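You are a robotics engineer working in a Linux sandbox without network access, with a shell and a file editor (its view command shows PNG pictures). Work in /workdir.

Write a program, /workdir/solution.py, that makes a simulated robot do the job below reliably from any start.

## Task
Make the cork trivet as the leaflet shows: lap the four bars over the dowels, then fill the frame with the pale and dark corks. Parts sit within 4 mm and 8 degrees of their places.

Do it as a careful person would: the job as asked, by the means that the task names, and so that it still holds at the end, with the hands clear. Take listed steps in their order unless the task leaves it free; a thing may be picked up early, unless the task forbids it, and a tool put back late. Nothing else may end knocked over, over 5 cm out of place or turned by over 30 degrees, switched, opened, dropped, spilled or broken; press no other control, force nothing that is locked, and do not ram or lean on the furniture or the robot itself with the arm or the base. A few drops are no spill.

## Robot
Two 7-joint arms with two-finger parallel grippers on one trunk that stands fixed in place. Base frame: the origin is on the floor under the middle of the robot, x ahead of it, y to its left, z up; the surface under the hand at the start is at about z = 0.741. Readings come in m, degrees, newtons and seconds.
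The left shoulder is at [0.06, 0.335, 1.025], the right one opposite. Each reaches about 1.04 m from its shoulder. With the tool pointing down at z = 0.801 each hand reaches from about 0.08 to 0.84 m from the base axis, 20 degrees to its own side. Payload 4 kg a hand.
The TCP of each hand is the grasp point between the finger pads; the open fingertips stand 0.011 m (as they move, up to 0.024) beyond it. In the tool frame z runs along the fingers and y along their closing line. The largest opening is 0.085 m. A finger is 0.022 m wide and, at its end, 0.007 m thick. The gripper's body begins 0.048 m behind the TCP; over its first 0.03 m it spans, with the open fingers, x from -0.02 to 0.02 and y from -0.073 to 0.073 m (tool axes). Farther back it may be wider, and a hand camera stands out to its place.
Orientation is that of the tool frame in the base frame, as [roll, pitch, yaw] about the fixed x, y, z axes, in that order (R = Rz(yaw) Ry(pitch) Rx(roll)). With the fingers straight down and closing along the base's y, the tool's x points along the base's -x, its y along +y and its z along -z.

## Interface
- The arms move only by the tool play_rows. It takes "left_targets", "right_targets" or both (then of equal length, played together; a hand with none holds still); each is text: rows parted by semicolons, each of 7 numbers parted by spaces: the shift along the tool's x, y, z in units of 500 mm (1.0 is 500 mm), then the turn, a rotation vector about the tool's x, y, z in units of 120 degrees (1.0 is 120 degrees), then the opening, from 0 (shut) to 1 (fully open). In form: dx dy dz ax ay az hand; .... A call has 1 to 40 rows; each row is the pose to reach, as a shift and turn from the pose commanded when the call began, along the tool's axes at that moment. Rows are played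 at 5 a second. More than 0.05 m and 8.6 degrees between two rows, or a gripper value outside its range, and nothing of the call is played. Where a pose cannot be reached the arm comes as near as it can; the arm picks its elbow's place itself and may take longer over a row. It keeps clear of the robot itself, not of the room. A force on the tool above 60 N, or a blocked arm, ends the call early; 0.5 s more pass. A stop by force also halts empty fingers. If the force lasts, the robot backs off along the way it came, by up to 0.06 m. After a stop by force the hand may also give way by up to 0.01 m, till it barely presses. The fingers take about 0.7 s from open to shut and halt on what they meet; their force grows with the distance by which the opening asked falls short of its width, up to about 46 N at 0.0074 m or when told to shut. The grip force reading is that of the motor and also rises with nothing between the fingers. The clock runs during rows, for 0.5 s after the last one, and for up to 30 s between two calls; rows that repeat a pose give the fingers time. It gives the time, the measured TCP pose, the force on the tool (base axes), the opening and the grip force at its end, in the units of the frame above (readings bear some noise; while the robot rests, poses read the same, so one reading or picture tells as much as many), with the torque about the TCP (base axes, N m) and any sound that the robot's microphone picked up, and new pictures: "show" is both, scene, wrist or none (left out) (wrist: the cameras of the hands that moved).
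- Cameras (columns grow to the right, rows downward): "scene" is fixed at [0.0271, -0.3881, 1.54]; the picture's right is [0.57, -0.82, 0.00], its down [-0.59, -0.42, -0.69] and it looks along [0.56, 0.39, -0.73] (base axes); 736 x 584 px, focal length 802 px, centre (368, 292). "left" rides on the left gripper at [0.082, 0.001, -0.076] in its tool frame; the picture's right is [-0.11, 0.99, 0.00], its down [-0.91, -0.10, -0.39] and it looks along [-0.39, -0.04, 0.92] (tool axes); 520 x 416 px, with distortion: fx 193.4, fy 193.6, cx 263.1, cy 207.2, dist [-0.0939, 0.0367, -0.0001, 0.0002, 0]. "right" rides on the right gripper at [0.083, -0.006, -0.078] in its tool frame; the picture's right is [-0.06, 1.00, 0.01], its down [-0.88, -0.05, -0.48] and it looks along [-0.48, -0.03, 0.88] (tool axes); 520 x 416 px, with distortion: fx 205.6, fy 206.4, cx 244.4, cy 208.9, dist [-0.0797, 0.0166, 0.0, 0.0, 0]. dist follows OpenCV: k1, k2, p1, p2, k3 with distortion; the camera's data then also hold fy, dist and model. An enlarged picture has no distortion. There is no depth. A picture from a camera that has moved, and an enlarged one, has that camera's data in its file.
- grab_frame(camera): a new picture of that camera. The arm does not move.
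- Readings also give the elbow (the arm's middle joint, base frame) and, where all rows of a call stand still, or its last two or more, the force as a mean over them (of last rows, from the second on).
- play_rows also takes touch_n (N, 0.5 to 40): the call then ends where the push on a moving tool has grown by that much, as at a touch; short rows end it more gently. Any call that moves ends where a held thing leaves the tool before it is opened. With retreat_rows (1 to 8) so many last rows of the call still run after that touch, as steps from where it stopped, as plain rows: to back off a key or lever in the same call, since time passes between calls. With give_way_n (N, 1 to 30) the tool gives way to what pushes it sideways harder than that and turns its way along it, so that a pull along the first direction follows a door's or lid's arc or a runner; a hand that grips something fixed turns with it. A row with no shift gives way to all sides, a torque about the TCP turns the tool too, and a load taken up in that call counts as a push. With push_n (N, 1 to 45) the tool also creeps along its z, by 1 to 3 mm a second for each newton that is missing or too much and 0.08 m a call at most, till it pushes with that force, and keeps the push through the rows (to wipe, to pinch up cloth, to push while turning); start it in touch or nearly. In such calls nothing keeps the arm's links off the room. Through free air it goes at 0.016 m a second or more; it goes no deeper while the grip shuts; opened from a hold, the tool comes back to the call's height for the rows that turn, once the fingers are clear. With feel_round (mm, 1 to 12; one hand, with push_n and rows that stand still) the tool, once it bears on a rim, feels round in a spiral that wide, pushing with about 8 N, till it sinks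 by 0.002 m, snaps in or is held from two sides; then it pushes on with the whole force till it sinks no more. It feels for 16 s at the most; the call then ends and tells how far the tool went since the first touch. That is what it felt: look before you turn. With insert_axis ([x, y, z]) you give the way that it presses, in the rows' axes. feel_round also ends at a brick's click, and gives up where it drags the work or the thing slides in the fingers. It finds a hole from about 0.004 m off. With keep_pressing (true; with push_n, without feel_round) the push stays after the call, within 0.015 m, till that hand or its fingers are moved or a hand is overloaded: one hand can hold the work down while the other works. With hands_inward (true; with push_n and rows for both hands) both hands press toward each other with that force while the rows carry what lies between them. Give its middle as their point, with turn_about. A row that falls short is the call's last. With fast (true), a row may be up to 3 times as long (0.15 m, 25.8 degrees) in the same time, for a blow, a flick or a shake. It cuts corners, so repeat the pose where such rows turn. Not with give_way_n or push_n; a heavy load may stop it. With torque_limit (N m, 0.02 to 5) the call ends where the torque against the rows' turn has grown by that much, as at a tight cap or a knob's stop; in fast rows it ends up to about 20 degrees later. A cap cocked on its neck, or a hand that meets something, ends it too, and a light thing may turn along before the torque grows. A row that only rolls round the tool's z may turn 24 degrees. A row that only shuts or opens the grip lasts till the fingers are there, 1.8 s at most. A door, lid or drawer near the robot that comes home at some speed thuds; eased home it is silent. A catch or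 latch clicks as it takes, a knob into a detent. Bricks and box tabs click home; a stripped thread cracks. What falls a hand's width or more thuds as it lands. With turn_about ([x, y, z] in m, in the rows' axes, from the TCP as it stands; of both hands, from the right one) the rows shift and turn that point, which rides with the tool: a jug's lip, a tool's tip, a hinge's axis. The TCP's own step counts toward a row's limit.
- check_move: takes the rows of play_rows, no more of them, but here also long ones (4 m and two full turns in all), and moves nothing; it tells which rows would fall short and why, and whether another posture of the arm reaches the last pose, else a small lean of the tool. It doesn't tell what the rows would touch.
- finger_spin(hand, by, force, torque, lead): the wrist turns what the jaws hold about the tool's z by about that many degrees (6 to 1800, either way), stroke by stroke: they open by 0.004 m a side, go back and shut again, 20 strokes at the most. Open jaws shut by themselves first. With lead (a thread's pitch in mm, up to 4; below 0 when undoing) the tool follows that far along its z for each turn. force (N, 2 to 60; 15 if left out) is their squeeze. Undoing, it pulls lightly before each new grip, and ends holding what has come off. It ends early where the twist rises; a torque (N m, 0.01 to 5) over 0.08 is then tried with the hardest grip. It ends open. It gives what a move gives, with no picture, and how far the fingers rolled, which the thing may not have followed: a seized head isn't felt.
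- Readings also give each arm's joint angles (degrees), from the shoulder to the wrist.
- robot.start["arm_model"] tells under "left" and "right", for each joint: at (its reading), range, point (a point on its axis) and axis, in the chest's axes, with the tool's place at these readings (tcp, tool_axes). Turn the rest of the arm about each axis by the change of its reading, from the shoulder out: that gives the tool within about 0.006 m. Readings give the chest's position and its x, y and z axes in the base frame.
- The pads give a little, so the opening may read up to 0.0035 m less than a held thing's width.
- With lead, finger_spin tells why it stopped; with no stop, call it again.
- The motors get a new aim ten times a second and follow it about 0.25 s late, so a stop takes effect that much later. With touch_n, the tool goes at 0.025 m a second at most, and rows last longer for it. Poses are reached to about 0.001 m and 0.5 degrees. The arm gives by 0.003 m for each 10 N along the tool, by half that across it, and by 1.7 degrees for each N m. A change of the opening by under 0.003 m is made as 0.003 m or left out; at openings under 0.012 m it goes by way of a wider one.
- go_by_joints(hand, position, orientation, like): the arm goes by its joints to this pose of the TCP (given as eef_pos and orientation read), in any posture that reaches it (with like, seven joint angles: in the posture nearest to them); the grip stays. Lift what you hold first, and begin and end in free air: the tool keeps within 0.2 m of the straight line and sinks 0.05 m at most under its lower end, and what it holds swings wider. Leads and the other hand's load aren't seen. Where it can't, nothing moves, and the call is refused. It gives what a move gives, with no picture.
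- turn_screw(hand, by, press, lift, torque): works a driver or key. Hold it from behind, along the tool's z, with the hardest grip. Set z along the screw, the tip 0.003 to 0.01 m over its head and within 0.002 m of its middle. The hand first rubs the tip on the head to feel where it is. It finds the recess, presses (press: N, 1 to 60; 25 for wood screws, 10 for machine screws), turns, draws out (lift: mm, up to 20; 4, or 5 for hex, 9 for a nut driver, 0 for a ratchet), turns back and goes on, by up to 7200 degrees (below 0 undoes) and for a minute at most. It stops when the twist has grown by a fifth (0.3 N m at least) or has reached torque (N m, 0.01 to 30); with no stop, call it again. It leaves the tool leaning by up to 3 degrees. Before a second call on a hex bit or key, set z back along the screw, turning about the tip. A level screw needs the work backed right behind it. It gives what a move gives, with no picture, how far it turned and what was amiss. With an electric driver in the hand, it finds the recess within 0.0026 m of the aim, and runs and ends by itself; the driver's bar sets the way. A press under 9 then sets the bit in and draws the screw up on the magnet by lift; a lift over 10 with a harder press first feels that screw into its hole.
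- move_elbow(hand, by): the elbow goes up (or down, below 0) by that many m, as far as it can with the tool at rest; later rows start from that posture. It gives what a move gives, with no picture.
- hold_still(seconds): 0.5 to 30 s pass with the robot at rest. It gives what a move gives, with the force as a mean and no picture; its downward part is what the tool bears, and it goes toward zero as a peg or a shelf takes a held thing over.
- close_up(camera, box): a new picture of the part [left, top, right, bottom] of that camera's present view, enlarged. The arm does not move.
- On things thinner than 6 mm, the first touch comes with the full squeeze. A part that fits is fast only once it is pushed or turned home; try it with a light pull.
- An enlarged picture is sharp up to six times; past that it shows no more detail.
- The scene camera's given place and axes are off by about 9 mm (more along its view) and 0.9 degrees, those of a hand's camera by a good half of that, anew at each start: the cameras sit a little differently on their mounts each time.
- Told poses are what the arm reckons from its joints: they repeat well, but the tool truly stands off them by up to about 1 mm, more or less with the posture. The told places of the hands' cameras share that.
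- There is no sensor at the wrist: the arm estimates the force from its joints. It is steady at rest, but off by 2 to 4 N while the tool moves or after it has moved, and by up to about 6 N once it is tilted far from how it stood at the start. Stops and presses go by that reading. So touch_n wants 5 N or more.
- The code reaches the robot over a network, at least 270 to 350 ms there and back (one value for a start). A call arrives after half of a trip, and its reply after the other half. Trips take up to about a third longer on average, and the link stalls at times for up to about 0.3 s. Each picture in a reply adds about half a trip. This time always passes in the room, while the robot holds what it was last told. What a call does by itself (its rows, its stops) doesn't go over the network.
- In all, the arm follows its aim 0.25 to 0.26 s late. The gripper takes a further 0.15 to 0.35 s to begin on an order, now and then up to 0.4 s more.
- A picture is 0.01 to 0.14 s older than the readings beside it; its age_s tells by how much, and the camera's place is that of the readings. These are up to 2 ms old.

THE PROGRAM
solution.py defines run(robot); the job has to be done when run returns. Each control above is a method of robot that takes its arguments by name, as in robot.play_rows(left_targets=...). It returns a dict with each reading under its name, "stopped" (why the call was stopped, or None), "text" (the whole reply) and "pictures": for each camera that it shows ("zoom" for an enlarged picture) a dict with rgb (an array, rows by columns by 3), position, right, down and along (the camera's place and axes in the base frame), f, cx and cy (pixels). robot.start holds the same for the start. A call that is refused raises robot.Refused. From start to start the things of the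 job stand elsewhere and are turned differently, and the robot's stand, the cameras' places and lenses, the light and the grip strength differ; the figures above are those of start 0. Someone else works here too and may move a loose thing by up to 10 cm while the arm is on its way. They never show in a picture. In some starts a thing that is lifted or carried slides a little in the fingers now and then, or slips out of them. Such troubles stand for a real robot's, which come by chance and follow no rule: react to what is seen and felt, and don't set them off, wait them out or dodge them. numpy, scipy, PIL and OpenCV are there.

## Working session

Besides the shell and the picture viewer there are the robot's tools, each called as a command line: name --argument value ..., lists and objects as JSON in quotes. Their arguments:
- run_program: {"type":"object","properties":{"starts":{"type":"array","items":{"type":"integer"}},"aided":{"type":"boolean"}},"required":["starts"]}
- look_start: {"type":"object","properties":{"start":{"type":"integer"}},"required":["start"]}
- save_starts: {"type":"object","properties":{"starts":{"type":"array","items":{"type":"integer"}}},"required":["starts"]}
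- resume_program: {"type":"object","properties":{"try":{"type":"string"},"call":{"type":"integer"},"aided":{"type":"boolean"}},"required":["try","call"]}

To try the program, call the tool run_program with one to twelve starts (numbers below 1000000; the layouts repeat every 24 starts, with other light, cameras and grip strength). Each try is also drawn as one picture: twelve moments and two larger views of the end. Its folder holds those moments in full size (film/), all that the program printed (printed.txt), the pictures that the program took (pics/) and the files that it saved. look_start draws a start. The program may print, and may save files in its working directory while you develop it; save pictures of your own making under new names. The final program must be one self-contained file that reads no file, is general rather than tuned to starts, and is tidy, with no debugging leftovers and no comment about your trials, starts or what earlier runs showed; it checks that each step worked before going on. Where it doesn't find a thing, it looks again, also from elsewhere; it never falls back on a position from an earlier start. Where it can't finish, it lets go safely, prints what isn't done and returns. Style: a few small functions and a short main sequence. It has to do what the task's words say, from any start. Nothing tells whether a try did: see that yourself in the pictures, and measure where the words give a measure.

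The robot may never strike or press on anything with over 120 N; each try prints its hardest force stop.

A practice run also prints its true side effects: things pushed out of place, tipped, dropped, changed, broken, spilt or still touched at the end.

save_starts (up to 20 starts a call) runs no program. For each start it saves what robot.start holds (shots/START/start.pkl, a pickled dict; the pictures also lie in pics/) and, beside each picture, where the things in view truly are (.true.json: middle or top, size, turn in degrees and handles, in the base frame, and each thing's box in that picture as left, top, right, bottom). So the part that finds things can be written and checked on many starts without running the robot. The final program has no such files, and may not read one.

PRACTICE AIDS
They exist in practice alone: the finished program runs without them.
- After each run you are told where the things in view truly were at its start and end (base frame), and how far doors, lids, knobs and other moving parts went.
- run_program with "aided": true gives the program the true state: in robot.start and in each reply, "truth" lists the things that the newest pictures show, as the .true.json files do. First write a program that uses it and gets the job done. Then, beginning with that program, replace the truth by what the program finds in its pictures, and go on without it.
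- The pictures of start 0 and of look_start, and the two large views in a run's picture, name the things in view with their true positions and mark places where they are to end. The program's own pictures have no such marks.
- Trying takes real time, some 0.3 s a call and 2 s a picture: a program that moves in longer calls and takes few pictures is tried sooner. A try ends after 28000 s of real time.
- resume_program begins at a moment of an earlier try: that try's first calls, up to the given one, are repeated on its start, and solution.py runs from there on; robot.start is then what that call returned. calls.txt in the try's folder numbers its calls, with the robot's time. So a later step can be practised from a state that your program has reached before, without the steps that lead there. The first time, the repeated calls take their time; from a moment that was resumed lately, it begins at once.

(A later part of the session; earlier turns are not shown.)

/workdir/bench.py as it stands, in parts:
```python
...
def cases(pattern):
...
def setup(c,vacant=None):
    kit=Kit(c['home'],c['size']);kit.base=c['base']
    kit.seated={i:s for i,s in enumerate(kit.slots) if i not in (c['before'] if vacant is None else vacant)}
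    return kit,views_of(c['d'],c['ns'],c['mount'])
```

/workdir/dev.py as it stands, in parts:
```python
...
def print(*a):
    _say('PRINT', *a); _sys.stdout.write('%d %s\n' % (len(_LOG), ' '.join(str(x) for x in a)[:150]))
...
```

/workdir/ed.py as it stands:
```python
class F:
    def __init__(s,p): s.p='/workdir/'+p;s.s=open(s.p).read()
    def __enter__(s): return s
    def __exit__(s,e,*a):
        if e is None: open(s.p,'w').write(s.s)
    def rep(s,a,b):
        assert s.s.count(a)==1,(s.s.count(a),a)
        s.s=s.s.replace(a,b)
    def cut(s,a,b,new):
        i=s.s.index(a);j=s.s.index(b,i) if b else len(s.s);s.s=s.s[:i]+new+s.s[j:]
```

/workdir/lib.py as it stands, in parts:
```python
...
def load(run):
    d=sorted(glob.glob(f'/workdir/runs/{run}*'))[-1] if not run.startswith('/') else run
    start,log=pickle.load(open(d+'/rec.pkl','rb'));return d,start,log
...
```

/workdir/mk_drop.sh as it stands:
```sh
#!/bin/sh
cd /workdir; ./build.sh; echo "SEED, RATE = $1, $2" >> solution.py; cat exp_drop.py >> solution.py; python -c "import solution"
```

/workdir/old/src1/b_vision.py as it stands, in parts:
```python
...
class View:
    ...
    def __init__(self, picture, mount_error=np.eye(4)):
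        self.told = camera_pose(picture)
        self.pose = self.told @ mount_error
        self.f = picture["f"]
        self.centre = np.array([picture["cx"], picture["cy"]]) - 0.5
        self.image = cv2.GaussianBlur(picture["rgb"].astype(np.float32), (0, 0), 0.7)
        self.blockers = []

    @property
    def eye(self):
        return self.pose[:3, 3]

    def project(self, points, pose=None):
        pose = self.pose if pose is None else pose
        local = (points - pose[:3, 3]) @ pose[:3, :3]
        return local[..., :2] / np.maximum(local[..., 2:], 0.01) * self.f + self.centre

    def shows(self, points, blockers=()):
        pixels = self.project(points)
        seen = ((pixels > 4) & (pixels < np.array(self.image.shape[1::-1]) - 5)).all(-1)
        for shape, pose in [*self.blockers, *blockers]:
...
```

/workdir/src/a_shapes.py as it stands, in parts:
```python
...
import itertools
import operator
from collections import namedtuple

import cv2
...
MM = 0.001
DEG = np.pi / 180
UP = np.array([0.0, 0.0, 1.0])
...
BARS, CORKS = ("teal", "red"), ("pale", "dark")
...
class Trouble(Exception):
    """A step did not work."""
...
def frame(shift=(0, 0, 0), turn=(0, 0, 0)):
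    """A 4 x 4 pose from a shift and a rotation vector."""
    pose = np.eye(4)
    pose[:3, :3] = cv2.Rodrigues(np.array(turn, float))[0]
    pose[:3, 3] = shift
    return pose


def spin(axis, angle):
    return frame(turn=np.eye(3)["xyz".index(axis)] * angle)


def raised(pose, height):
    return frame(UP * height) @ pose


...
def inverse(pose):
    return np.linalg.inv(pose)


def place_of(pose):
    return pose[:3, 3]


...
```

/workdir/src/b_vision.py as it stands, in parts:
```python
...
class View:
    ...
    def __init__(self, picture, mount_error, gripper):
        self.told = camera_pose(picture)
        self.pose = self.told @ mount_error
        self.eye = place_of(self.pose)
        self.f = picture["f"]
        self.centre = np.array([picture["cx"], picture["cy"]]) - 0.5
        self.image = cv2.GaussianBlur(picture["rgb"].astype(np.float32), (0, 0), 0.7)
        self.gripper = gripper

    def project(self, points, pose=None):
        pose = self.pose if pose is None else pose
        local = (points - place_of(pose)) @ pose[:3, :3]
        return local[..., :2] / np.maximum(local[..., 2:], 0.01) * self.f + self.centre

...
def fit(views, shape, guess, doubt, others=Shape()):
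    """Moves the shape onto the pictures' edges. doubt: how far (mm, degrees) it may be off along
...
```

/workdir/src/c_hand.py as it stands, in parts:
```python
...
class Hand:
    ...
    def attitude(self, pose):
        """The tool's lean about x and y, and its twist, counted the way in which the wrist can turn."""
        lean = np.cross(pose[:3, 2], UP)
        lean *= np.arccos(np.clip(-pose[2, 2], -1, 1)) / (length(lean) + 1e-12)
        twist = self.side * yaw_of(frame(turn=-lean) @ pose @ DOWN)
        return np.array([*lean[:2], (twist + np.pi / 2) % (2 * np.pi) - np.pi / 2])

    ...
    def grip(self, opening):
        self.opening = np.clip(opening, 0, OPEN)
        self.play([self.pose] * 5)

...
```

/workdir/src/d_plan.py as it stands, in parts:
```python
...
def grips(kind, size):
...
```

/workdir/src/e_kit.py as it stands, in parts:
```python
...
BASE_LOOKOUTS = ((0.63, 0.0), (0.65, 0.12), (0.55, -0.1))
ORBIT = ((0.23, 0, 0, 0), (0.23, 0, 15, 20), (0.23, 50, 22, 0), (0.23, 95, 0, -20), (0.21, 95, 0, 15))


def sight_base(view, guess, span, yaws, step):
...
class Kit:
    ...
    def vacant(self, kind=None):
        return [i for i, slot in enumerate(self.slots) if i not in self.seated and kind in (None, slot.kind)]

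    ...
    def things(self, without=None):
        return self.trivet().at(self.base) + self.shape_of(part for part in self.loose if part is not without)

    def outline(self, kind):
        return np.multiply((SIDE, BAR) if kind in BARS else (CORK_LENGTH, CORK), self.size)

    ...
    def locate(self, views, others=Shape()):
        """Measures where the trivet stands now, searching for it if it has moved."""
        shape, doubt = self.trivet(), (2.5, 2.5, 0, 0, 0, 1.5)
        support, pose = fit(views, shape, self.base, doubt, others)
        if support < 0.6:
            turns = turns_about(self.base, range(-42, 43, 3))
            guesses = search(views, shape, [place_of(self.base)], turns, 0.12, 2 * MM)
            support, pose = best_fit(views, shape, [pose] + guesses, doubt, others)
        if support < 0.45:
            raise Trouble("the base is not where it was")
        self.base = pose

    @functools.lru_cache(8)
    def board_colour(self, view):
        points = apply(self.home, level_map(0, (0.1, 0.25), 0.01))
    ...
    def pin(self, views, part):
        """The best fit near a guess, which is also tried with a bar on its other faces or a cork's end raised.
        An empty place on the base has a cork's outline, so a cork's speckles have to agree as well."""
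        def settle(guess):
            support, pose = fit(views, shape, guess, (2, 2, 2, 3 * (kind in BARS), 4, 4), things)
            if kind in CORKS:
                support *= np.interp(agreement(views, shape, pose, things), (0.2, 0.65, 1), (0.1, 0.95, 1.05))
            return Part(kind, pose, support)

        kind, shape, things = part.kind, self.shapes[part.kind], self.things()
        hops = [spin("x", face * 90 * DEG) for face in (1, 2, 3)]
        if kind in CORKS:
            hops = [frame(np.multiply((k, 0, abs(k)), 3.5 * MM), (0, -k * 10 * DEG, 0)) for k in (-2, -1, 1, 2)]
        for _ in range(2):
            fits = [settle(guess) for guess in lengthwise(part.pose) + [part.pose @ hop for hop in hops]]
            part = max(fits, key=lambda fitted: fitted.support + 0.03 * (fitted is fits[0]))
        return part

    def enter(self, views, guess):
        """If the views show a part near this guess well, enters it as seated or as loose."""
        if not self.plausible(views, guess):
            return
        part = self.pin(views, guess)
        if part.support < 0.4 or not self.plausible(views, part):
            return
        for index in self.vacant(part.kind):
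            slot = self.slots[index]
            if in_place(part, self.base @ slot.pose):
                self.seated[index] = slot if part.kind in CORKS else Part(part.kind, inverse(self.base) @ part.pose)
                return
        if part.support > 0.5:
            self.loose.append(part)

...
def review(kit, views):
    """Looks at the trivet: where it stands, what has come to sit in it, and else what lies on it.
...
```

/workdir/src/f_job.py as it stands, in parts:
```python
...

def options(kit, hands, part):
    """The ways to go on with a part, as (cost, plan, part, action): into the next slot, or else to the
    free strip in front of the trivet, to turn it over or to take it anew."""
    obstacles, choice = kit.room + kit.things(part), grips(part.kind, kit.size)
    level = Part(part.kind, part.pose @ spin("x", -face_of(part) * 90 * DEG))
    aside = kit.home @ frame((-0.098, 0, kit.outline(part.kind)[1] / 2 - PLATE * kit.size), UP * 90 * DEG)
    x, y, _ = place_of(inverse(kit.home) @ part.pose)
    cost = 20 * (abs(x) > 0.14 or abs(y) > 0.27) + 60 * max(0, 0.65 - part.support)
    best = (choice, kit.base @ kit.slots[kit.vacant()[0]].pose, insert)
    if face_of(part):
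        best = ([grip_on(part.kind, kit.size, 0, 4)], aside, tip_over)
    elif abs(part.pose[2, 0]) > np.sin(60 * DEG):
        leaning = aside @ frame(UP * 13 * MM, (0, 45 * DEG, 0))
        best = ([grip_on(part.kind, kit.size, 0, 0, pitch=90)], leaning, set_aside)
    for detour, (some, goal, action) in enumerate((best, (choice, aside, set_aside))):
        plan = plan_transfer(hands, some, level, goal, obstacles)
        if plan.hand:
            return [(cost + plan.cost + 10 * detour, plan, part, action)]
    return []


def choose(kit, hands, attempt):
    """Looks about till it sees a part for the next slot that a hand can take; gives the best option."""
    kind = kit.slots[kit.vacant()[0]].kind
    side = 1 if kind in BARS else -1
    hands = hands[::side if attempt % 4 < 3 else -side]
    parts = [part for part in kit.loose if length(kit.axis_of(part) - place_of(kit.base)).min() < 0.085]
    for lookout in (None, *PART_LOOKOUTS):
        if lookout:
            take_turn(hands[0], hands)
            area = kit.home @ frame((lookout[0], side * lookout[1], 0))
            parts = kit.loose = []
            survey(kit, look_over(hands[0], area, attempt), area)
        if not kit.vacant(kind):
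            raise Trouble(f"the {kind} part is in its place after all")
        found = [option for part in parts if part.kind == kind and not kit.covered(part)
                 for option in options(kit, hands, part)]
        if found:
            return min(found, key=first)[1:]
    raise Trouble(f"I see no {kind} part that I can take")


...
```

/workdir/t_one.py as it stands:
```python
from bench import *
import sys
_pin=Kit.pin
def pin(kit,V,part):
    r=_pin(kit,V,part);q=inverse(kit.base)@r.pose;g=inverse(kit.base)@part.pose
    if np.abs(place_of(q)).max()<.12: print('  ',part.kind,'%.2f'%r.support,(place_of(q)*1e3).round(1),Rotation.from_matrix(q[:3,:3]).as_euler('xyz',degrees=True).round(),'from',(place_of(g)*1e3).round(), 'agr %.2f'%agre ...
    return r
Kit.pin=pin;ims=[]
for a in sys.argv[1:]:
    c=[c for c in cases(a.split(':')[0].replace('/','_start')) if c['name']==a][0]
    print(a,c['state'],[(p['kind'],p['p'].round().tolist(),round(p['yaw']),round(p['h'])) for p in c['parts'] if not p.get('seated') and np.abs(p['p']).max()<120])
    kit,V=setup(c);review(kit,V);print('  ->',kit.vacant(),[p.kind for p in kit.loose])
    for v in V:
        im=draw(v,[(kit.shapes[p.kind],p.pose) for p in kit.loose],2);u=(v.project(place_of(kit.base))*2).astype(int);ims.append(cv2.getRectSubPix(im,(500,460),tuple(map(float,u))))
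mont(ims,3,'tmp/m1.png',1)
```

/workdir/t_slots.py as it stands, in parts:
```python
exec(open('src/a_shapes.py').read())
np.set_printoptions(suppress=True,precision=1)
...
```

View /workdir/tmp/m1.png

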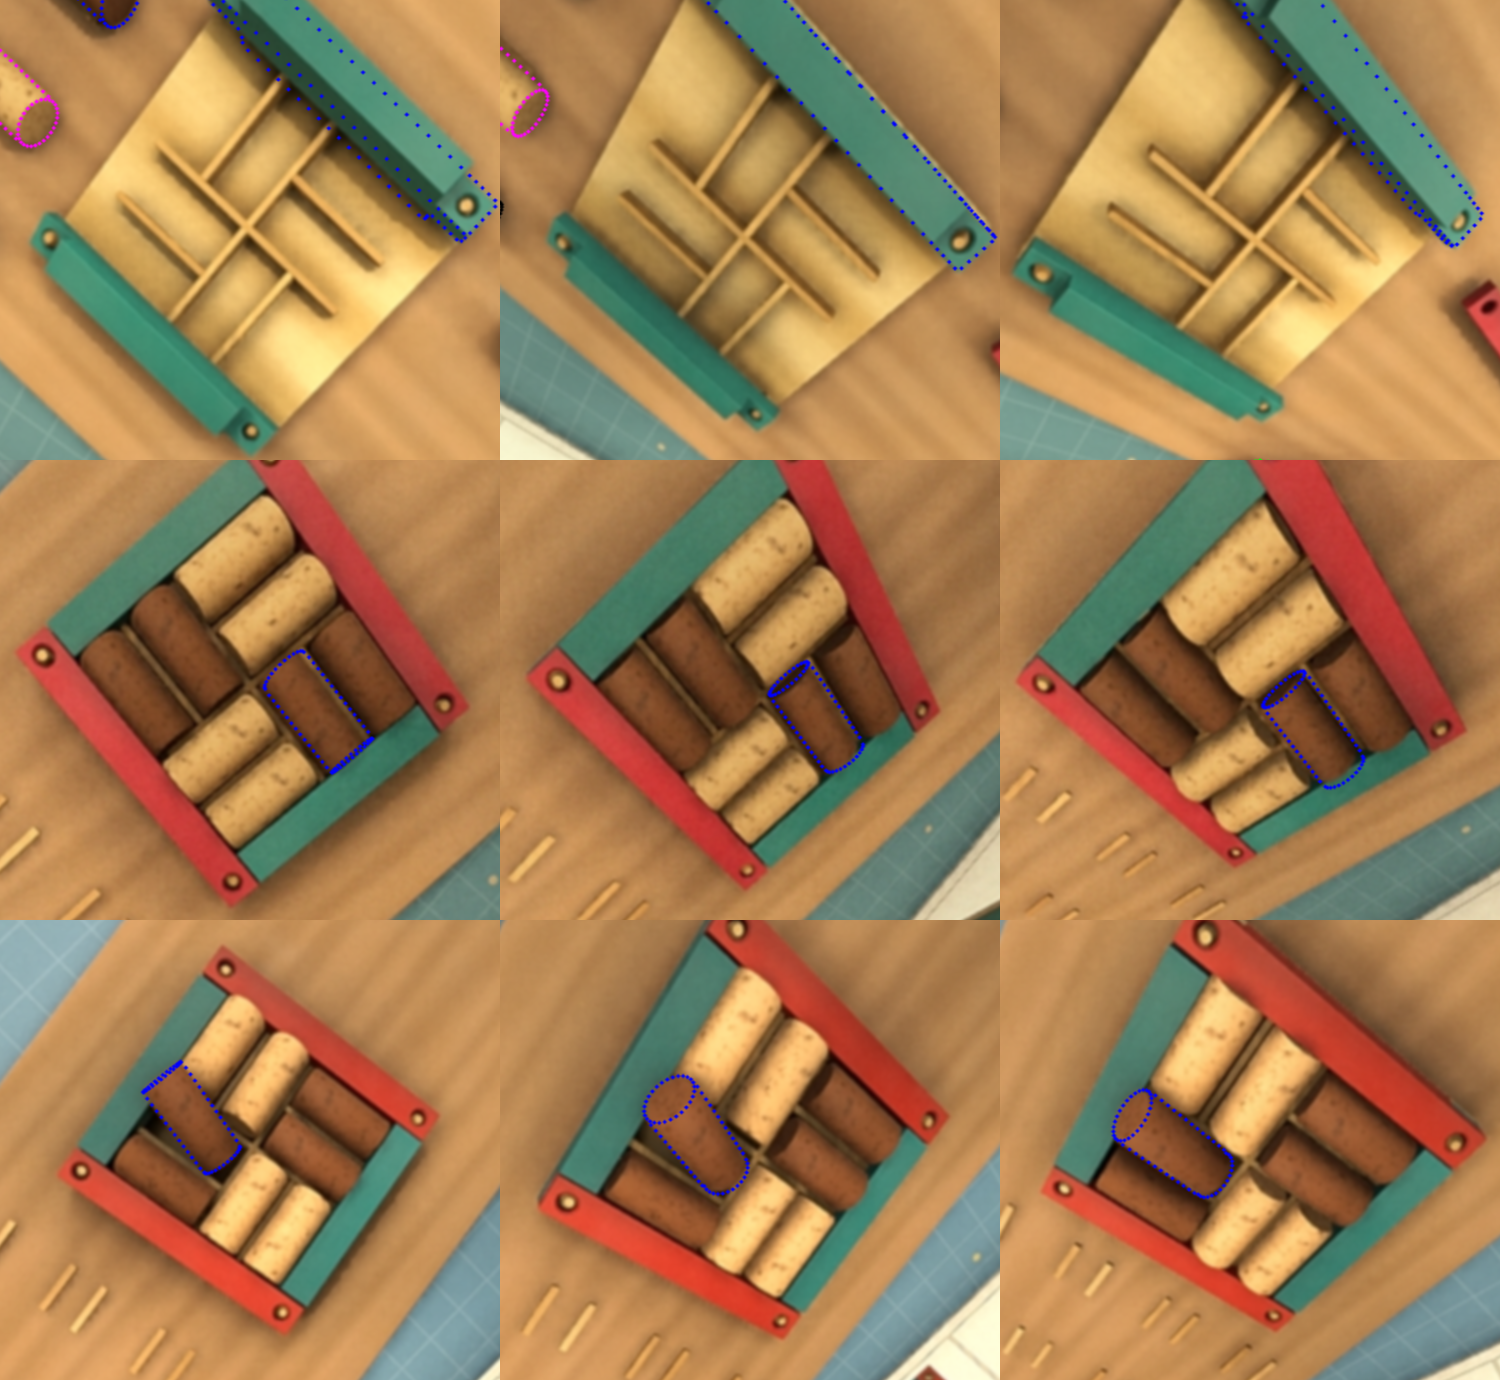

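```bash
cd /workdir && python - <<'E'
from ed import F
with F('src/b_vision.py') as f:
    f.rep('''        self.eye = place_of(self.pose)
''','')
    f.rep('''    def project(self''','''    @property
    def eye(self):
        return place_of(self.pose)

    def project(self''')
with F('src/e_kit.py') as f:
    f.cut('        hops = [spin("x", face','        for _ in range(2):','''        half = self.outline(kind)[0] / 2
        hops = [frame((rise * (kind in CORKS), 0, abs(rise)), (0, -rise / half, 0)) for rise in END_RISES]
        if kind in BARS:
            hops += [spin("x", face * 90 * DEG) for face in (1, 2, 3)] + [frame(UP * rise) for rise in END_RISES]
''')
    f.rep('''also tried with a bar on its other faces or a cork's end raised.''','''also tried with an end raised, or a bar on its other faces.''')
    f.rep('''(0.21, 95, 0, 15))
''','''(0.21, 95, 0, 15))
END_RISES = np.array([-8, -4, 4, 8]) * MM
''')
    f.rep('if part.support < 0.4 or not','if part.support < (0.58 if part.kind in BARS else 0.42) or not')
    f.rep('''            raise Trouble("the base is not where it was")
        self.base = pose
''','''            raise Trouble("the base is not where it was")
        self.base = pose
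        for view in views:
            view.pose = pose @ inverse(fit([view], shape, pose, (1, 1, 0.5, 0, 0, 0.3), others)[1]) @ view.pose
''')
    f.rep('searching for it if it has moved."""','searching for it if it has moved, and lines the views up on it."""')
E
python t_one.py 017/78:79 017/78:54 017/78:569 017/1042:628 017/1042:512 017/1042:457 017/1042:586
```

```text
017/78:79 xx---------- [('teal', [64.0, -0.0, 16.0], 90, 24), ('teal', [-64.0, 0.0, 16.0], 90, 21)]
   teal 0.89 [-63.1   0.5  16.1] [ 14.  -0. -90.] from [-62.   0.   8.] agr 0.98
  -> [1, 2, 3, 4, 5, 6, 7, 8, 9, 10, 11] ['teal', 'red', 'pale', 'dark', 'dark']
017/78:54 x----------- [('teal', [64.0, -0.0, 16.0], 90, 24)]
   teal 0.85 [63.5 -0.5 16.1] [11. -1. 90.] from [62.  0.  8.] agr 0.94
   red 0.39 [-49.3 110.6   9.4] [ 1.  8. 86.] from [-48. 110.  10.] agr 0.26
   dark 0.03 [  66.8 -112.2   34.2] [ -0. -22. 113.] from [  67. -112.   34.] agr -0.26
  -> [0, 1, 2, 3, 4, 5, 6, 7, 8, 9, 10, 11] ['teal', 'red', 'pale', 'dark', 'dark']
017/78:569 SSSSSSSSSSSS []
   dark 0.67 [-27.  -14.5  11.2] [  0.  -2. 180.] from [-27. -14.  12.] agr 0.92
   pale 0.82 [ 41.2 -27.4  11.4] [  0.  -1. -91.] from [ 41. -27.  12.] agr 0.89
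   pale 0.81 [ 13.2 -28.4  11.8] [  0.  -0. -90.] from [ 14. -27.  12.] agr 0.88
   pale 0.80 [-42.1  26.2  11.4] [ 0. -3. 90.] from [-41.  27.  12.] agr 0.96
   pale 0.73 [-13.4  26.7  11.9] [ 0. -1. 90.] from [-14.  27.  12.] agr 0.94
   dark 0.75 [28.4 41.2 11.9] [ 0. -1. -0.] from [27. 41. 12.] agr 0.90
   dark 0.69 [27.5 13.7 11.1] [ 0. -1.  0.] from [27. 14. 12.] agr 0.78
   dark 0.70 [-27.2 -40.8  11.7] [  0.  -1. 180.] from [-27. -41.  12.] agr 0.98
   dark 0.67 [-27.  -14.5  11.2] [  0.  -2. 180.] from [-27. -14.  12.] agr 0.92
  -> [] []
017/1042:628 SSSSSSSSSSSx [('dark', [-31.0, -9.0, 20.0], 166, 43)]
   dark 0.34 [-29.9 -13.6  12.8] [  0.  -8. 178.] from [-27. -13.  11.] agr 0.51
   dark 0.68 [-30.1  -9.2  19.7] [  1.  22. -14.] from [-31.  -9.  20.] agr 0.92
  -> [11] ['dark']
017/1042:512 SSSSSSSSSSS- [('dark', [-1.0, -97.0, 18.0], 30, 47)]
   dark 0.83 [  0.5 -96.8  18.3] [-115.   90.  -11.] from [ -0. -95.  27.] agr 0.82
  -> [11] ['dark']
017/1042:457 SSSSSSSSSS-- [('dark', [-1.0, -97.0, 18.0], 30, 47), ('dark', [57.0, -112.0, 8.0], 137, 35)]
   dark 0.77 [  57.5 -111.4    6.4] [  0.   4. 137.] from [  57. -111.    6.] agr 0.95
   dark 0.84 [  0.4 -96.7  18.6] [-139.   90.  -36.] from [ -0. -95.  27.] agr 0.84
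  -> [10, 11] ['dark', 'dark']
017/1042:586 SSSSSSSSSSS- [('dark', [-1.0, -97.0, 18.0], 30, 47)]
   dark 0.83 [  0.4 -96.7  18.8] [-177.   90.  -73.] from [ -1. -95.  27.] agr 0.82
  -> [11] ['dark']
```

```bash
cd /workdir && python - <<'E'
from ed import F
with F('src/f_job.py') as f:
    f.rep('def options(kit, hands, part):','def options(kit, hands, part, attempt):')
    f.rep('options(kit, hands, part)]','options(kit, hands, part, attempt)]')
    f.rep('''take it anew."""
    obstacles, choice = kit.room + kit.things(part), grips(part.kind, kit.size)
''','''take it anew. Later attempts vary the grip."""
    obstacles = kit.room + kit.things(part)
    choice = [grip._replace(cost=grip.cost + random.uniform(0, attempt ** 2 / 2)) for grip in grips(part.kind, kit.size)]
''')
with F('src/a_shapes.py') as f:
    f.rep('import operator\n','import operator\nimport random\n')
E
cat > t_opt.py <<'E'
from bench import *
import sys
for a in sys.argv[1:]:
    c=[c for c in cases(a.split(':')[0].replace('/','_start')) if c['name']==a][0]
    kit,V=setup(c);review(kit,V)
    class r: start=load(c['d'])[1]
    H=[Hand(r,'right'),Hand(r,'left')]
    for p in kit.loose:
        if p.kind==kit.slots[kit.vacant()[0]].kind:
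            t=time.time()
            for cost,pl,_,act in options(kit,H,p,0): print(a,p.kind,act.__name__,pl.hand.name,'%.1f'%cost,pl.grip.cost,pl.play,pl.hand.attitude(pl.start)/DEG,pl.hand.attitude(pl.end)/DEG,place_of(inverse(kit.base)@pl.end@pl.grip.hold)*1e3,'%.1fs'%(time.time()-t))
E
python t_opt.py 017/1042:512 017/1042:628 017/78:54 017/78:404 017/1042:457; ./mk_drop.sh 1 0.6
```

```text
017/1042:512 dark set_aside right 2.3 0 0.012 [-0.01 -0.11 76.  ] [44.59  6.03 98.3 ] [-98.24   1.32  19.25] 0.0s
017/1042:628 dark insert right 10.4 0.0 0.006 [17.97  5.17 97.05] [-0.   -0.   81.38] [-26.57 -13.29  19.58] 3.5s
017/78:54 teal insert right 1.6 1.2 0.012 [11.82  9.77 97.93] [ 8.93 -1.08 96.92] [61.89 -0.    8.46] 0.2s
017/78:404 pale insert right 10.6 6.0 0.006 [ -6.81 -13.3  119.8 ] [-0.   -0.   97.63] [-13.73  27.45  25.33] 8.0s
017/1042:457 dark insert right 2.1 0.0 0.012 [ -2.48  -3.53 124.24] [-0.  -0.  81.6] [-26.57 -39.86  19.58] 0.1s
017/1042:457 dark set_aside right 2.3 0 0.012 [ -0.03  -0.07 108.  ] [44.59  6.03 98.3 ] [-98.34   1.33  19.25] 0.0s
```

run_program --starts '[74,76,79,80,81,83]' --aided true

```text
start 74: the program ran to its end; ended at 1109 s after 509 calls; force stops 0; side effects: none; picture: runs/018_start74/film.png
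truly, at the start (base frame, m): trivet base middle [0.629, 0.05, 0.749], turned -89.0 degrees; teal frame bar middle [0.534, 0.232, 0.746], turned -89.0 degrees; teal frame bar middle [0.656, 0.234, 0.746], turned -89.0 degrees; red frame bar middle [0.595, 0.233, 0.746], turned -89.0 degrees; red frame bar middle [0.713, 0.216, 0.746], turned -87.0 degrees; pale cork middle [0.541, -0.083, 0.749], turned 91.0 degrees; pale cork middle [0.723, -0.079, 0.749], turned -90.0 degrees; dark cork middle [0.604, -0.171, 0.749], turned -89.0 degrees; dark cork middle [0.726, -0.168, 0.749], turned -89.0 degrees; pale cork middle [0.665, -0.169, 0.749], turned 91.0 degrees; pale cork middle [0.663, -0.08, 0.749], turned -89.0 degrees; dark cork middle [0.602, -0.081, 0.749], turned 91.0 degrees; dark cork middle [0.543, -0.172, 0.749], turned 91.0 degrees; project board middle [0.629, 0.05, 0.736], turned -89.0 degrees; green poster colour jar middle [0.66, 0.385, 0.756], turned -104.0 degrees; towel middle [0.685, -0.359, 0.758], its own corners [[0.556, -0.368, 0.736], [0.661, -0.406, 0.736], [0.795, -0.308, 0.741], [0.719, -0.389, 0.785]], 19% lying open
truly, at the end (base frame, m): trivet base middle [0.629, 0.05, 0.749], turned -89.0 degrees; teal frame bar middle [0.567, 0.048, 0.752], turned -89.0 degrees; teal frame bar middle [0.692, 0.051, 0.752], turned -89.0 degrees; red frame bar middle [0.628, 0.112, 0.752], turned -179.0 degrees; red frame bar middle [0.631, -0.012, 0.752], turned -179.0 degrees; pale cork middle [0.616, 0.076, 0.755], turned 91.0 degrees; pale cork middle [0.644, 0.023, 0.755], turned -89.0 degrees; dark cork middle [0.656, 0.063, 0.755], turned -180.0 degrees; dark cork middle [0.603, 0.035, 0.755], turned -179.0 degrees; pale cork middle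 [0.589, 0.075, 0.755], turned 91.0 degrees; pale cork middle [0.67, 0.022, 0.755], turned -89.0 degrees; dark cork middle [0.603, 0.008, 0.755], turned 2.0 degrees; dark cork middle [0.655, 0.091, 0.755], turned 0.0 degrees; paint caddy middle [0.537, 0.522, 0.745], turned -84.0 degrees; green poster colour jar middle [0.66, 0.385, 0.756], turned -104.0 degrees; purple poster colour jar middle [0.652, 0.457, 0.756], turned -112.0 degrees
46 the left arm forced slip
95 the left arm forced slip
200 the right arm forced slip
249 the pale part is not held as it should be
271 the right arm forced slip
372 the right arm forced slip
421 the right arm forced slip
476 the dark part is not where I saw it
509 The trivet is complete.

start 76: the program ran to its end; ended at 1078 s after 483 calls; force stops 0; side effects: none; picture: runs/018_start76/film.png
truly, at the start (base frame, m): trivet base middle [0.599, 0.078, 0.753], turned -87.0 degrees; teal frame bar middle [0.51, 0.265, 0.75], turned -108.0 degrees; teal frame bar middle [0.564, 0.277, 0.75], turned 92.0 degrees; red frame bar middle [0.604, 0.271, 0.75], turned -99.0 degrees; red frame bar middle [0.656, 0.271, 0.75], turned 79.0 degrees; pale cork middle [0.517, -0.061, 0.753], turned -87.0 degrees; pale cork middle [0.582, -0.139, 0.753], turned 87.0 degrees; dark cork middle [0.693, -0.052, 0.753], turned -87.0 degrees; dark cork middle [0.639, -0.147, 0.753], turned -87.0 degrees; pale cork middle [0.635, -0.055, 0.753], turned -87.0 degrees; pale cork middle [0.698, -0.144, 0.753], turned -87.0 degrees; dark cork middle [0.576, -0.058, 0.753], turned -87.0 degrees; dark cork middle [0.522, -0.153, 0.753], turned -87.0 degrees; project board middle [0.599, 0.078, 0.741], turned -87.0 degrees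; towel middle [0.691, -0.338, 0.762], its own corners [[0.564, -0.358, 0.742], [0.675, -0.38, 0.742], [0.798, -0.274, 0.75], [0.756, -0.355, 0.769]], 21% lying open; steel tray middle [0.665, -0.367, 0.747], turned -86.0 degrees
truly, at the end (base frame, m): trivet base middle [0.601, 0.071, 0.753], turned -88.0 degrees; teal frame bar middle [0.657, 0.073, 0.756], turned -88.0 degrees; teal frame bar middle [0.546, 0.07, 0.756], turned 92.0 degrees; red frame bar middle [0.603, 0.015, 0.756], turned -178.0 degrees; red frame bar middle [0.599, 0.126, 0.756], turned 1.0 degrees; pale cork middle [0.614, 0.047, 0.759], turned -88.0 degrees; pale cork middle [0.563, 0.093, 0.759], turned 92.0 degrees; dark cork middle [0.578, 0.057, 0.759], turned -178.0 degrees; dark cork middle [0.578, 0.032, 0.759], turned -178.0 degrees; pale cork middle [0.588, 0.095, 0.759], turned -88.0 degrees; pale cork middle [0.64, 0.047, 0.759], turned -88.0 degrees; dark cork middle [0.625, 0.108, 0.759], turned -179.0 degrees; dark cork middle [0.626, 0.083, 0.759], turned -178.0 degrees; paint caddy middle [0.51, 0.51, 0.75], turned -86.0 degrees; green poster colour jar middle [0.616, 0.431, 0.76], turned -89.0 degrees; black poster colour jar middle [0.592, 0.535, 0.76], turned -61.0 degrees
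67 the teal part is not where I saw it
117 the left arm forced slip
163 the fingers met something on their way down
176 the fingers met something on their way down
190 the fingers met something on their way down
204 the fingers met something on their way down
304 the right arm forced slip
333 the pale part is not held as it should be
355 the right arm forced slip
430 the right arm forced slip
483 The trivet is complete.

start 79: the program ran to its end; ended at 895 s after 402 calls; force stops 0; side effects: none; picture: runs/018_start79/film.png
truly, at the start (base frame, m): trivet base middle [0.676, 0.021, 0.751], turned -103.0 degrees; teal frame bar middle [0.616, 0.215, 0.748], turned 66.0 degrees; teal frame bar middle [0.74, 0.185, 0.748], turned 79.0 degrees; red frame bar middle [0.688, 0.202, 0.748], turned -120.0 degrees; red frame bar middle [0.804, 0.136, 0.748], turned -124.0 degrees; pale cork middle [0.562, -0.076, 0.751], turned -103.0 degrees; pale cork middle [0.603, -0.168, 0.751], turned -103.0 degrees; dark cork middle [0.736, -0.115, 0.751], turned -103.0 degrees; dark cork middle [0.66, -0.181, 0.751], turned -103.0 degrees; pale cork middle [0.678, -0.102, 0.751], turned -103.0 degrees; pale cork middle [0.717, -0.201, 0.751], turned 74.0 degrees; dark cork middle [0.62, -0.089, 0.751], turned -103.0 degrees; dark cork middle [0.545, -0.155, 0.751], turned -103.0 degrees; towel middle [0.644, -0.411, 0.758], its own corners [[0.527, -0.384, 0.739], [0.609, -0.446, 0.739], [0.776, -0.395, 0.745], [0.682, -0.456, 0.763]], 19% lying open; steel tray middle [0.614, -0.427, 0.744], turned -103.0 degrees
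truly, at the end (base frame, m): trivet base middle [0.677, 0.02, 0.751], turned -102.0 degrees; teal frame bar middle [0.731, 0.008, 0.754], turned 78.0 degrees; teal frame bar middle [0.622, 0.032, 0.754], turned 78.0 degrees; red frame bar middle [0.688, 0.075, 0.754], turned 168.0 degrees; red frame bar middle [0.665, -0.034, 0.754], turned 167.0 degrees; pale cork middle [0.645, 0.052, 0.757], turned -101.0 degrees; pale cork middle [0.707, -0.012, 0.756], turned -102.0 degrees; dark cork middle [0.703, 0.027, 0.756], turned 168.0 degrees; dark cork middle [0.709, 0.05, 0.756], turned 168.0 degrees; pale cork middle [0.669, 0.047, 0.756], turned -102.0 degrees; pale cork middle [0.684, -0.006, 0.756], turned 78.0 degrees; dark cork middle [0.65, 0.013, 0.757], turned 168.0 degrees; dark cork middle [0.645, -0.01, 0.756], turned 168.0 degrees; towel middle [0.644, -0.411, 0.758], its own corners [[0.527, -0.384, 0.739], [0.609, -0.446, 0.739], [0.776, -0.395, 0.745], [0.682, -0.456, 0.763]], 19% lying open; steel tray middle [0.614, -0.427, 0.744], turned -103.0 degrees; paint caddy middle [0.686, 0.441, 0.748], turned -109.0 degrees
77 the left arm forced slip
128 the left arm forced slip
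215 the right arm forced slip
266 the right arm forced slip
343 the right arm forced slip
402 The trivet is complete.

start 80: the program ran to its end; ended at 1091 s after 468 calls; force stops 0; side effects: none; picture: runs/018_start80/film.png
truly, at the start (base frame, m): trivet base middle [0.609, 0.053, 0.756], turned -96.0 degrees; teal frame bar middle [0.536, 0.25, 0.753], turned 69.0 degrees; teal frame bar middle [0.648, 0.239, 0.753], turned -94.0 degrees; red frame bar middle [0.596, 0.239, 0.753], turned -97.0 degrees; red frame bar middle [0.723, 0.197, 0.753], turned -83.0 degrees; pale cork middle [0.499, -0.059, 0.756], turned -96.0 degrees; pale cork middle [0.554, -0.148, 0.756], turned -96.0 degrees; dark cork middle [0.691, -0.079, 0.756], turned -96.0 degrees; dark cork middle [0.619, -0.155, 0.756], turned -96.0 degrees; pale cork middle [0.627, -0.072, 0.756], turned -96.0 degrees; pale cork middle [0.683, -0.161, 0.756], turned -96.0 degrees; dark cork middle [0.563, -0.065, 0.756], turned -96.0 degrees; dark cork middle [0.49, -0.141, 0.756], turned -96.0 degrees; towel middle [0.687, -0.37, 0.763], its own corners [[0.554, -0.379, 0.743], [0.655, -0.421, 0.743], [0.802, -0.306, 0.764], [0.738, -0.389, 0.78]], 20% lying open; steel tray middle [0.655, -0.396, 0.748], turned -89.0 degrees; project board middle [0.609, 0.053, 0.743], turned -96.0 degrees
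truly, at the end (base frame, m): trivet base middle [0.609, 0.052, 0.756], turned -96.0 degrees; teal frame bar middle [0.55, 0.058, 0.759], turned 84.0 degrees; teal frame bar middle [0.667, 0.046, 0.759], turned -97.0 degrees; red frame bar middle [0.615, 0.11, 0.759], turned 174.0 degrees; red frame bar middle [0.603, -0.005, 0.759], turned 173.0 degrees; pale cork middle [0.644, 0.022, 0.761], turned -96.0 degrees; pale cork middle [0.599, 0.079, 0.761], turned 84.0 degrees; dark cork middle [0.636, 0.063, 0.761], turned 173.0 degrees; dark cork middle [0.639, 0.087, 0.762], turned 173.0 degrees; pale cork middle [0.618, 0.025, 0.761], turned -96.0 degrees; pale cork middle [0.572, 0.082, 0.761], turned -96.0 degrees; dark cork middle [0.582, 0.043, 0.761], turned 173.0 degrees; dark cork middle [0.578, 0.017, 0.761], turned 174.0 degrees; paint caddy middle [0.532, 0.492, 0.752], turned -86.0 degrees; black poster colour jar middle [0.634, 0.475, 0.763], turned -79.0 degrees; green poster colour jar middle [0.659, 0.38, 0.763], turned -74.0 degrees
45 the left arm forced slip
71 the teal part lies badly in the fingers
151 the left arm forced slip
202 the right arm forced slip
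245 the right arm forced slip
288 the right arm forced slip
337 the right arm forced slip
380 the right arm forced slip
435 the dark part is not held as it should be
468 The trivet is complete.

start 81: the program ran to its end; ended at 1289 s after 564 calls; force stops 0; side effects: none; picture: runs/018_start81/film.png
truly, at the start (base frame, m): trivet base middle [0.62, -0.028, 0.75], turned -86.0 degrees; teal frame bar middle [0.5, 0.15, 0.747], turned -83.0 degrees; teal frame bar middle [0.639, 0.131, 0.747], turned -103.0 degrees; red frame bar middle [0.588, 0.135, 0.747], turned 78.0 degrees; red frame bar middle [0.703, 0.132, 0.747], turned 88.0 degrees; pale cork middle [0.542, -0.157, 0.75], turned -86.0 degrees; pale cork middle [0.664, -0.231, 0.75], turned -86.0 degrees; dark cork middle [0.715, -0.133, 0.75], turned -83.0 degrees; dark cork middle [0.606, -0.236, 0.75], turned -86.0 degrees; pale cork middle [0.657, -0.148, 0.75], turned -86.0 degrees; pale cork middle [0.723, -0.227, 0.75], turned -87.0 degrees; dark cork middle [0.6, -0.153, 0.75], turned -86.0 degrees; dark cork middle [0.549, -0.24, 0.75], turned -87.0 degrees; green poster colour jar middle [0.63, 0.308, 0.756], turned -132.0 degrees; project board middle [0.62, -0.028, 0.738], turned -86.0 degrees; paint caddy middle [0.546, 0.418, 0.746], turned -111.0 degrees
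truly, at the end (base frame, m): trivet base middle [0.62, -0.03, 0.75], turned -85.0 degrees; teal frame bar middle [0.565, -0.035, 0.753], turned -85.0 degrees; teal frame bar middle [0.675, -0.025, 0.753], turned -85.0 degrees; red frame bar middle [0.615, 0.026, 0.753], turned 5.0 degrees; red frame bar middle [0.625, -0.085, 0.753], turned 5.0 degrees; pale cork middle [0.634, -0.053, 0.756], turned -85.0 degrees; pale cork middle [0.605, -0.005, 0.756], turned -85.0 degrees; dark cork middle [0.642, -0.015, 0.756], turned -175.0 degrees; dark cork middle [0.597, -0.043, 0.756], turned -175.0 degrees; pale cork middle [0.66, -0.051, 0.756], turned -85.0 degrees; pale cork middle [0.582, -0.009, 0.756], turned -85.0 degrees; dark cork middle [0.598, -0.068, 0.756], turned 5.0 degrees; dark cork middle [0.641, 0.008, 0.756], turned -175.0 degrees; paint caddy middle [0.546, 0.418, 0.746], turned -111.0 degrees; towel middle [0.62, -0.462, 0.759], its own corners [[0.5, -0.461, 0.739], [0.592, -0.511, 0.739], [0.748, -0.426, 0.764], [0.637, -0.497, 0.78]], 19% lying open; green poster colour jar middle [0.63, 0.308, 0.756], turned -132.0 degrees
46 the left arm forced slip
97 the left arm forced slip
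198 the right arm forced slip
273 the right arm forced slip
306 the pale part is not held as it should be
350 the right arm forced slip
399 the right arm forced slip
445 the base is not where it was
473 the base is not where it was
500 the base is not where it was
557 the dark part is not held as it should be
564 The trivet is complete.

start 83: the program ran to its end; ended at 1517 s after 483 calls; force stops 0; side effects: none; picture: runs/018_start83/film.png
truly, at the start (base frame, m): trivet base middle [0.626, 0.128, 0.752], turned -78.0 degrees; teal frame bar middle [0.49, 0.317, 0.749], turned -102.0 degrees; teal frame bar middle [0.608, 0.332, 0.749], turned -83.0 degrees; red frame bar middle [0.564, 0.322, 0.749], turned 88.0 degrees; red frame bar middle [0.693, 0.319, 0.749], turned 89.0 degrees; pale cork middle [0.565, -0.021, 0.752], turned -78.0 degrees; pale cork middle [0.643, -0.097, 0.752], turned 102.0 degrees; dark cork middle [0.742, 0.016, 0.752], turned -78.0 degrees; dark cork middle [0.701, -0.085, 0.752], turned 102.0 degrees; pale cork middle [0.683, 0.004, 0.752], turned -78.0 degrees; pale cork middle [0.76, -0.073, 0.752], turned 102.0 degrees; dark cork middle [0.624, -0.009, 0.752], turned -78.0 degrees; dark cork middle [0.581, -0.098, 0.752], turned 104.0 degrees; green poster colour jar middle [0.57, 0.461, 0.757], turned -96.0 degrees; black poster colour jar middle [0.558, 0.532, 0.757], turned -93.0 degrees; paint caddy middle [0.422, 0.542, 0.747], turned -77.0 degrees
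truly, at the end (base frame, m): trivet base middle [0.664, 0.163, 0.752], turned -85.0 degrees; teal frame bar middle [0.54, 0.111, 0.749], turned -79.0 degrees; teal frame bar middle [0.724, 0.169, 0.755], turned -85.0 degrees; red frame bar middle [0.564, 0.322, 0.749], turned 88.0 degrees; red frame bar middle [0.693, 0.319, 0.749], turned 89.0 degrees; pale cork middle [0.565, -0.021, 0.752], turned -78.0 degrees; pale cork middle [0.643, -0.097, 0.752], turned 102.0 degrees; dark cork middle [0.742, 0.016, 0.752], turned -78.0 degrees; dark cork middle [0.701, -0.085, 0.752], turned 102.0 degrees; pale cork middle [0.683, 0.004, 0.752], turned -78.0 degrees; pale cork middle [0.76, -0.073, 0.752], turned 102.0 degrees; dark cork middle [0.624, -0.009, 0.752], turned -78.0 degrees; dark cork middle [0.581, -0.098, 0.752], turned 104.0 degrees; green poster colour jar middle [0.57, 0.461, 0.757], turned -96.0 degrees; paint caddy middle [0.422, 0.542, 0.747], turned -77.0 degrees; black poster colour jar middle [0.558, 0.532, 0.757], turned -93.0 degrees
49 the left arm forced slip
124 the left arm forced slip
483 Not done: these parts are not in place: teal, red, red, pale, pale, pale, pale, dark, dark, dark, dark.
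```

```bash
cd /workdir && python ev.py 018 | grep -v "PRINT\|DROP"
```

```text
018_start74 509 calls in place 12/12 max 2.4 mm 1 deg cal [('140.1', '0.80'), ('139.7', '0.85')] reviews 19 cpu ['199']
018_start76 483 calls in place 12/12 max 1.7 mm 1 deg cal [('125.6', '0.86'), ('125.1', '0.82')] reviews 20 cpu ['219']
018_start79 402 calls in place 12/12 max 2.3 mm 1 deg cal [('125.1', '0.86'), ('125.5', '0.89')] reviews 14 cpu ['145']
018_start80 468 calls in place 12/12 max 1.7 mm 1 deg cal [('131.4', '0.87'), ('131.9', '0.83')] reviews 18 cpu ['210']
018_start81 564 calls in place 12/12 max 2.1 mm 0 deg cal [('125.2', '0.84'), ('124.9', '0.86')] reviews 21 cpu ['282']
018_start83 483 calls in place 1/12 max 1.0 mm 0 deg cal [('136.9', '0.88'), ('136.9', '0.78')] reviews 15 cpu ['506']
```

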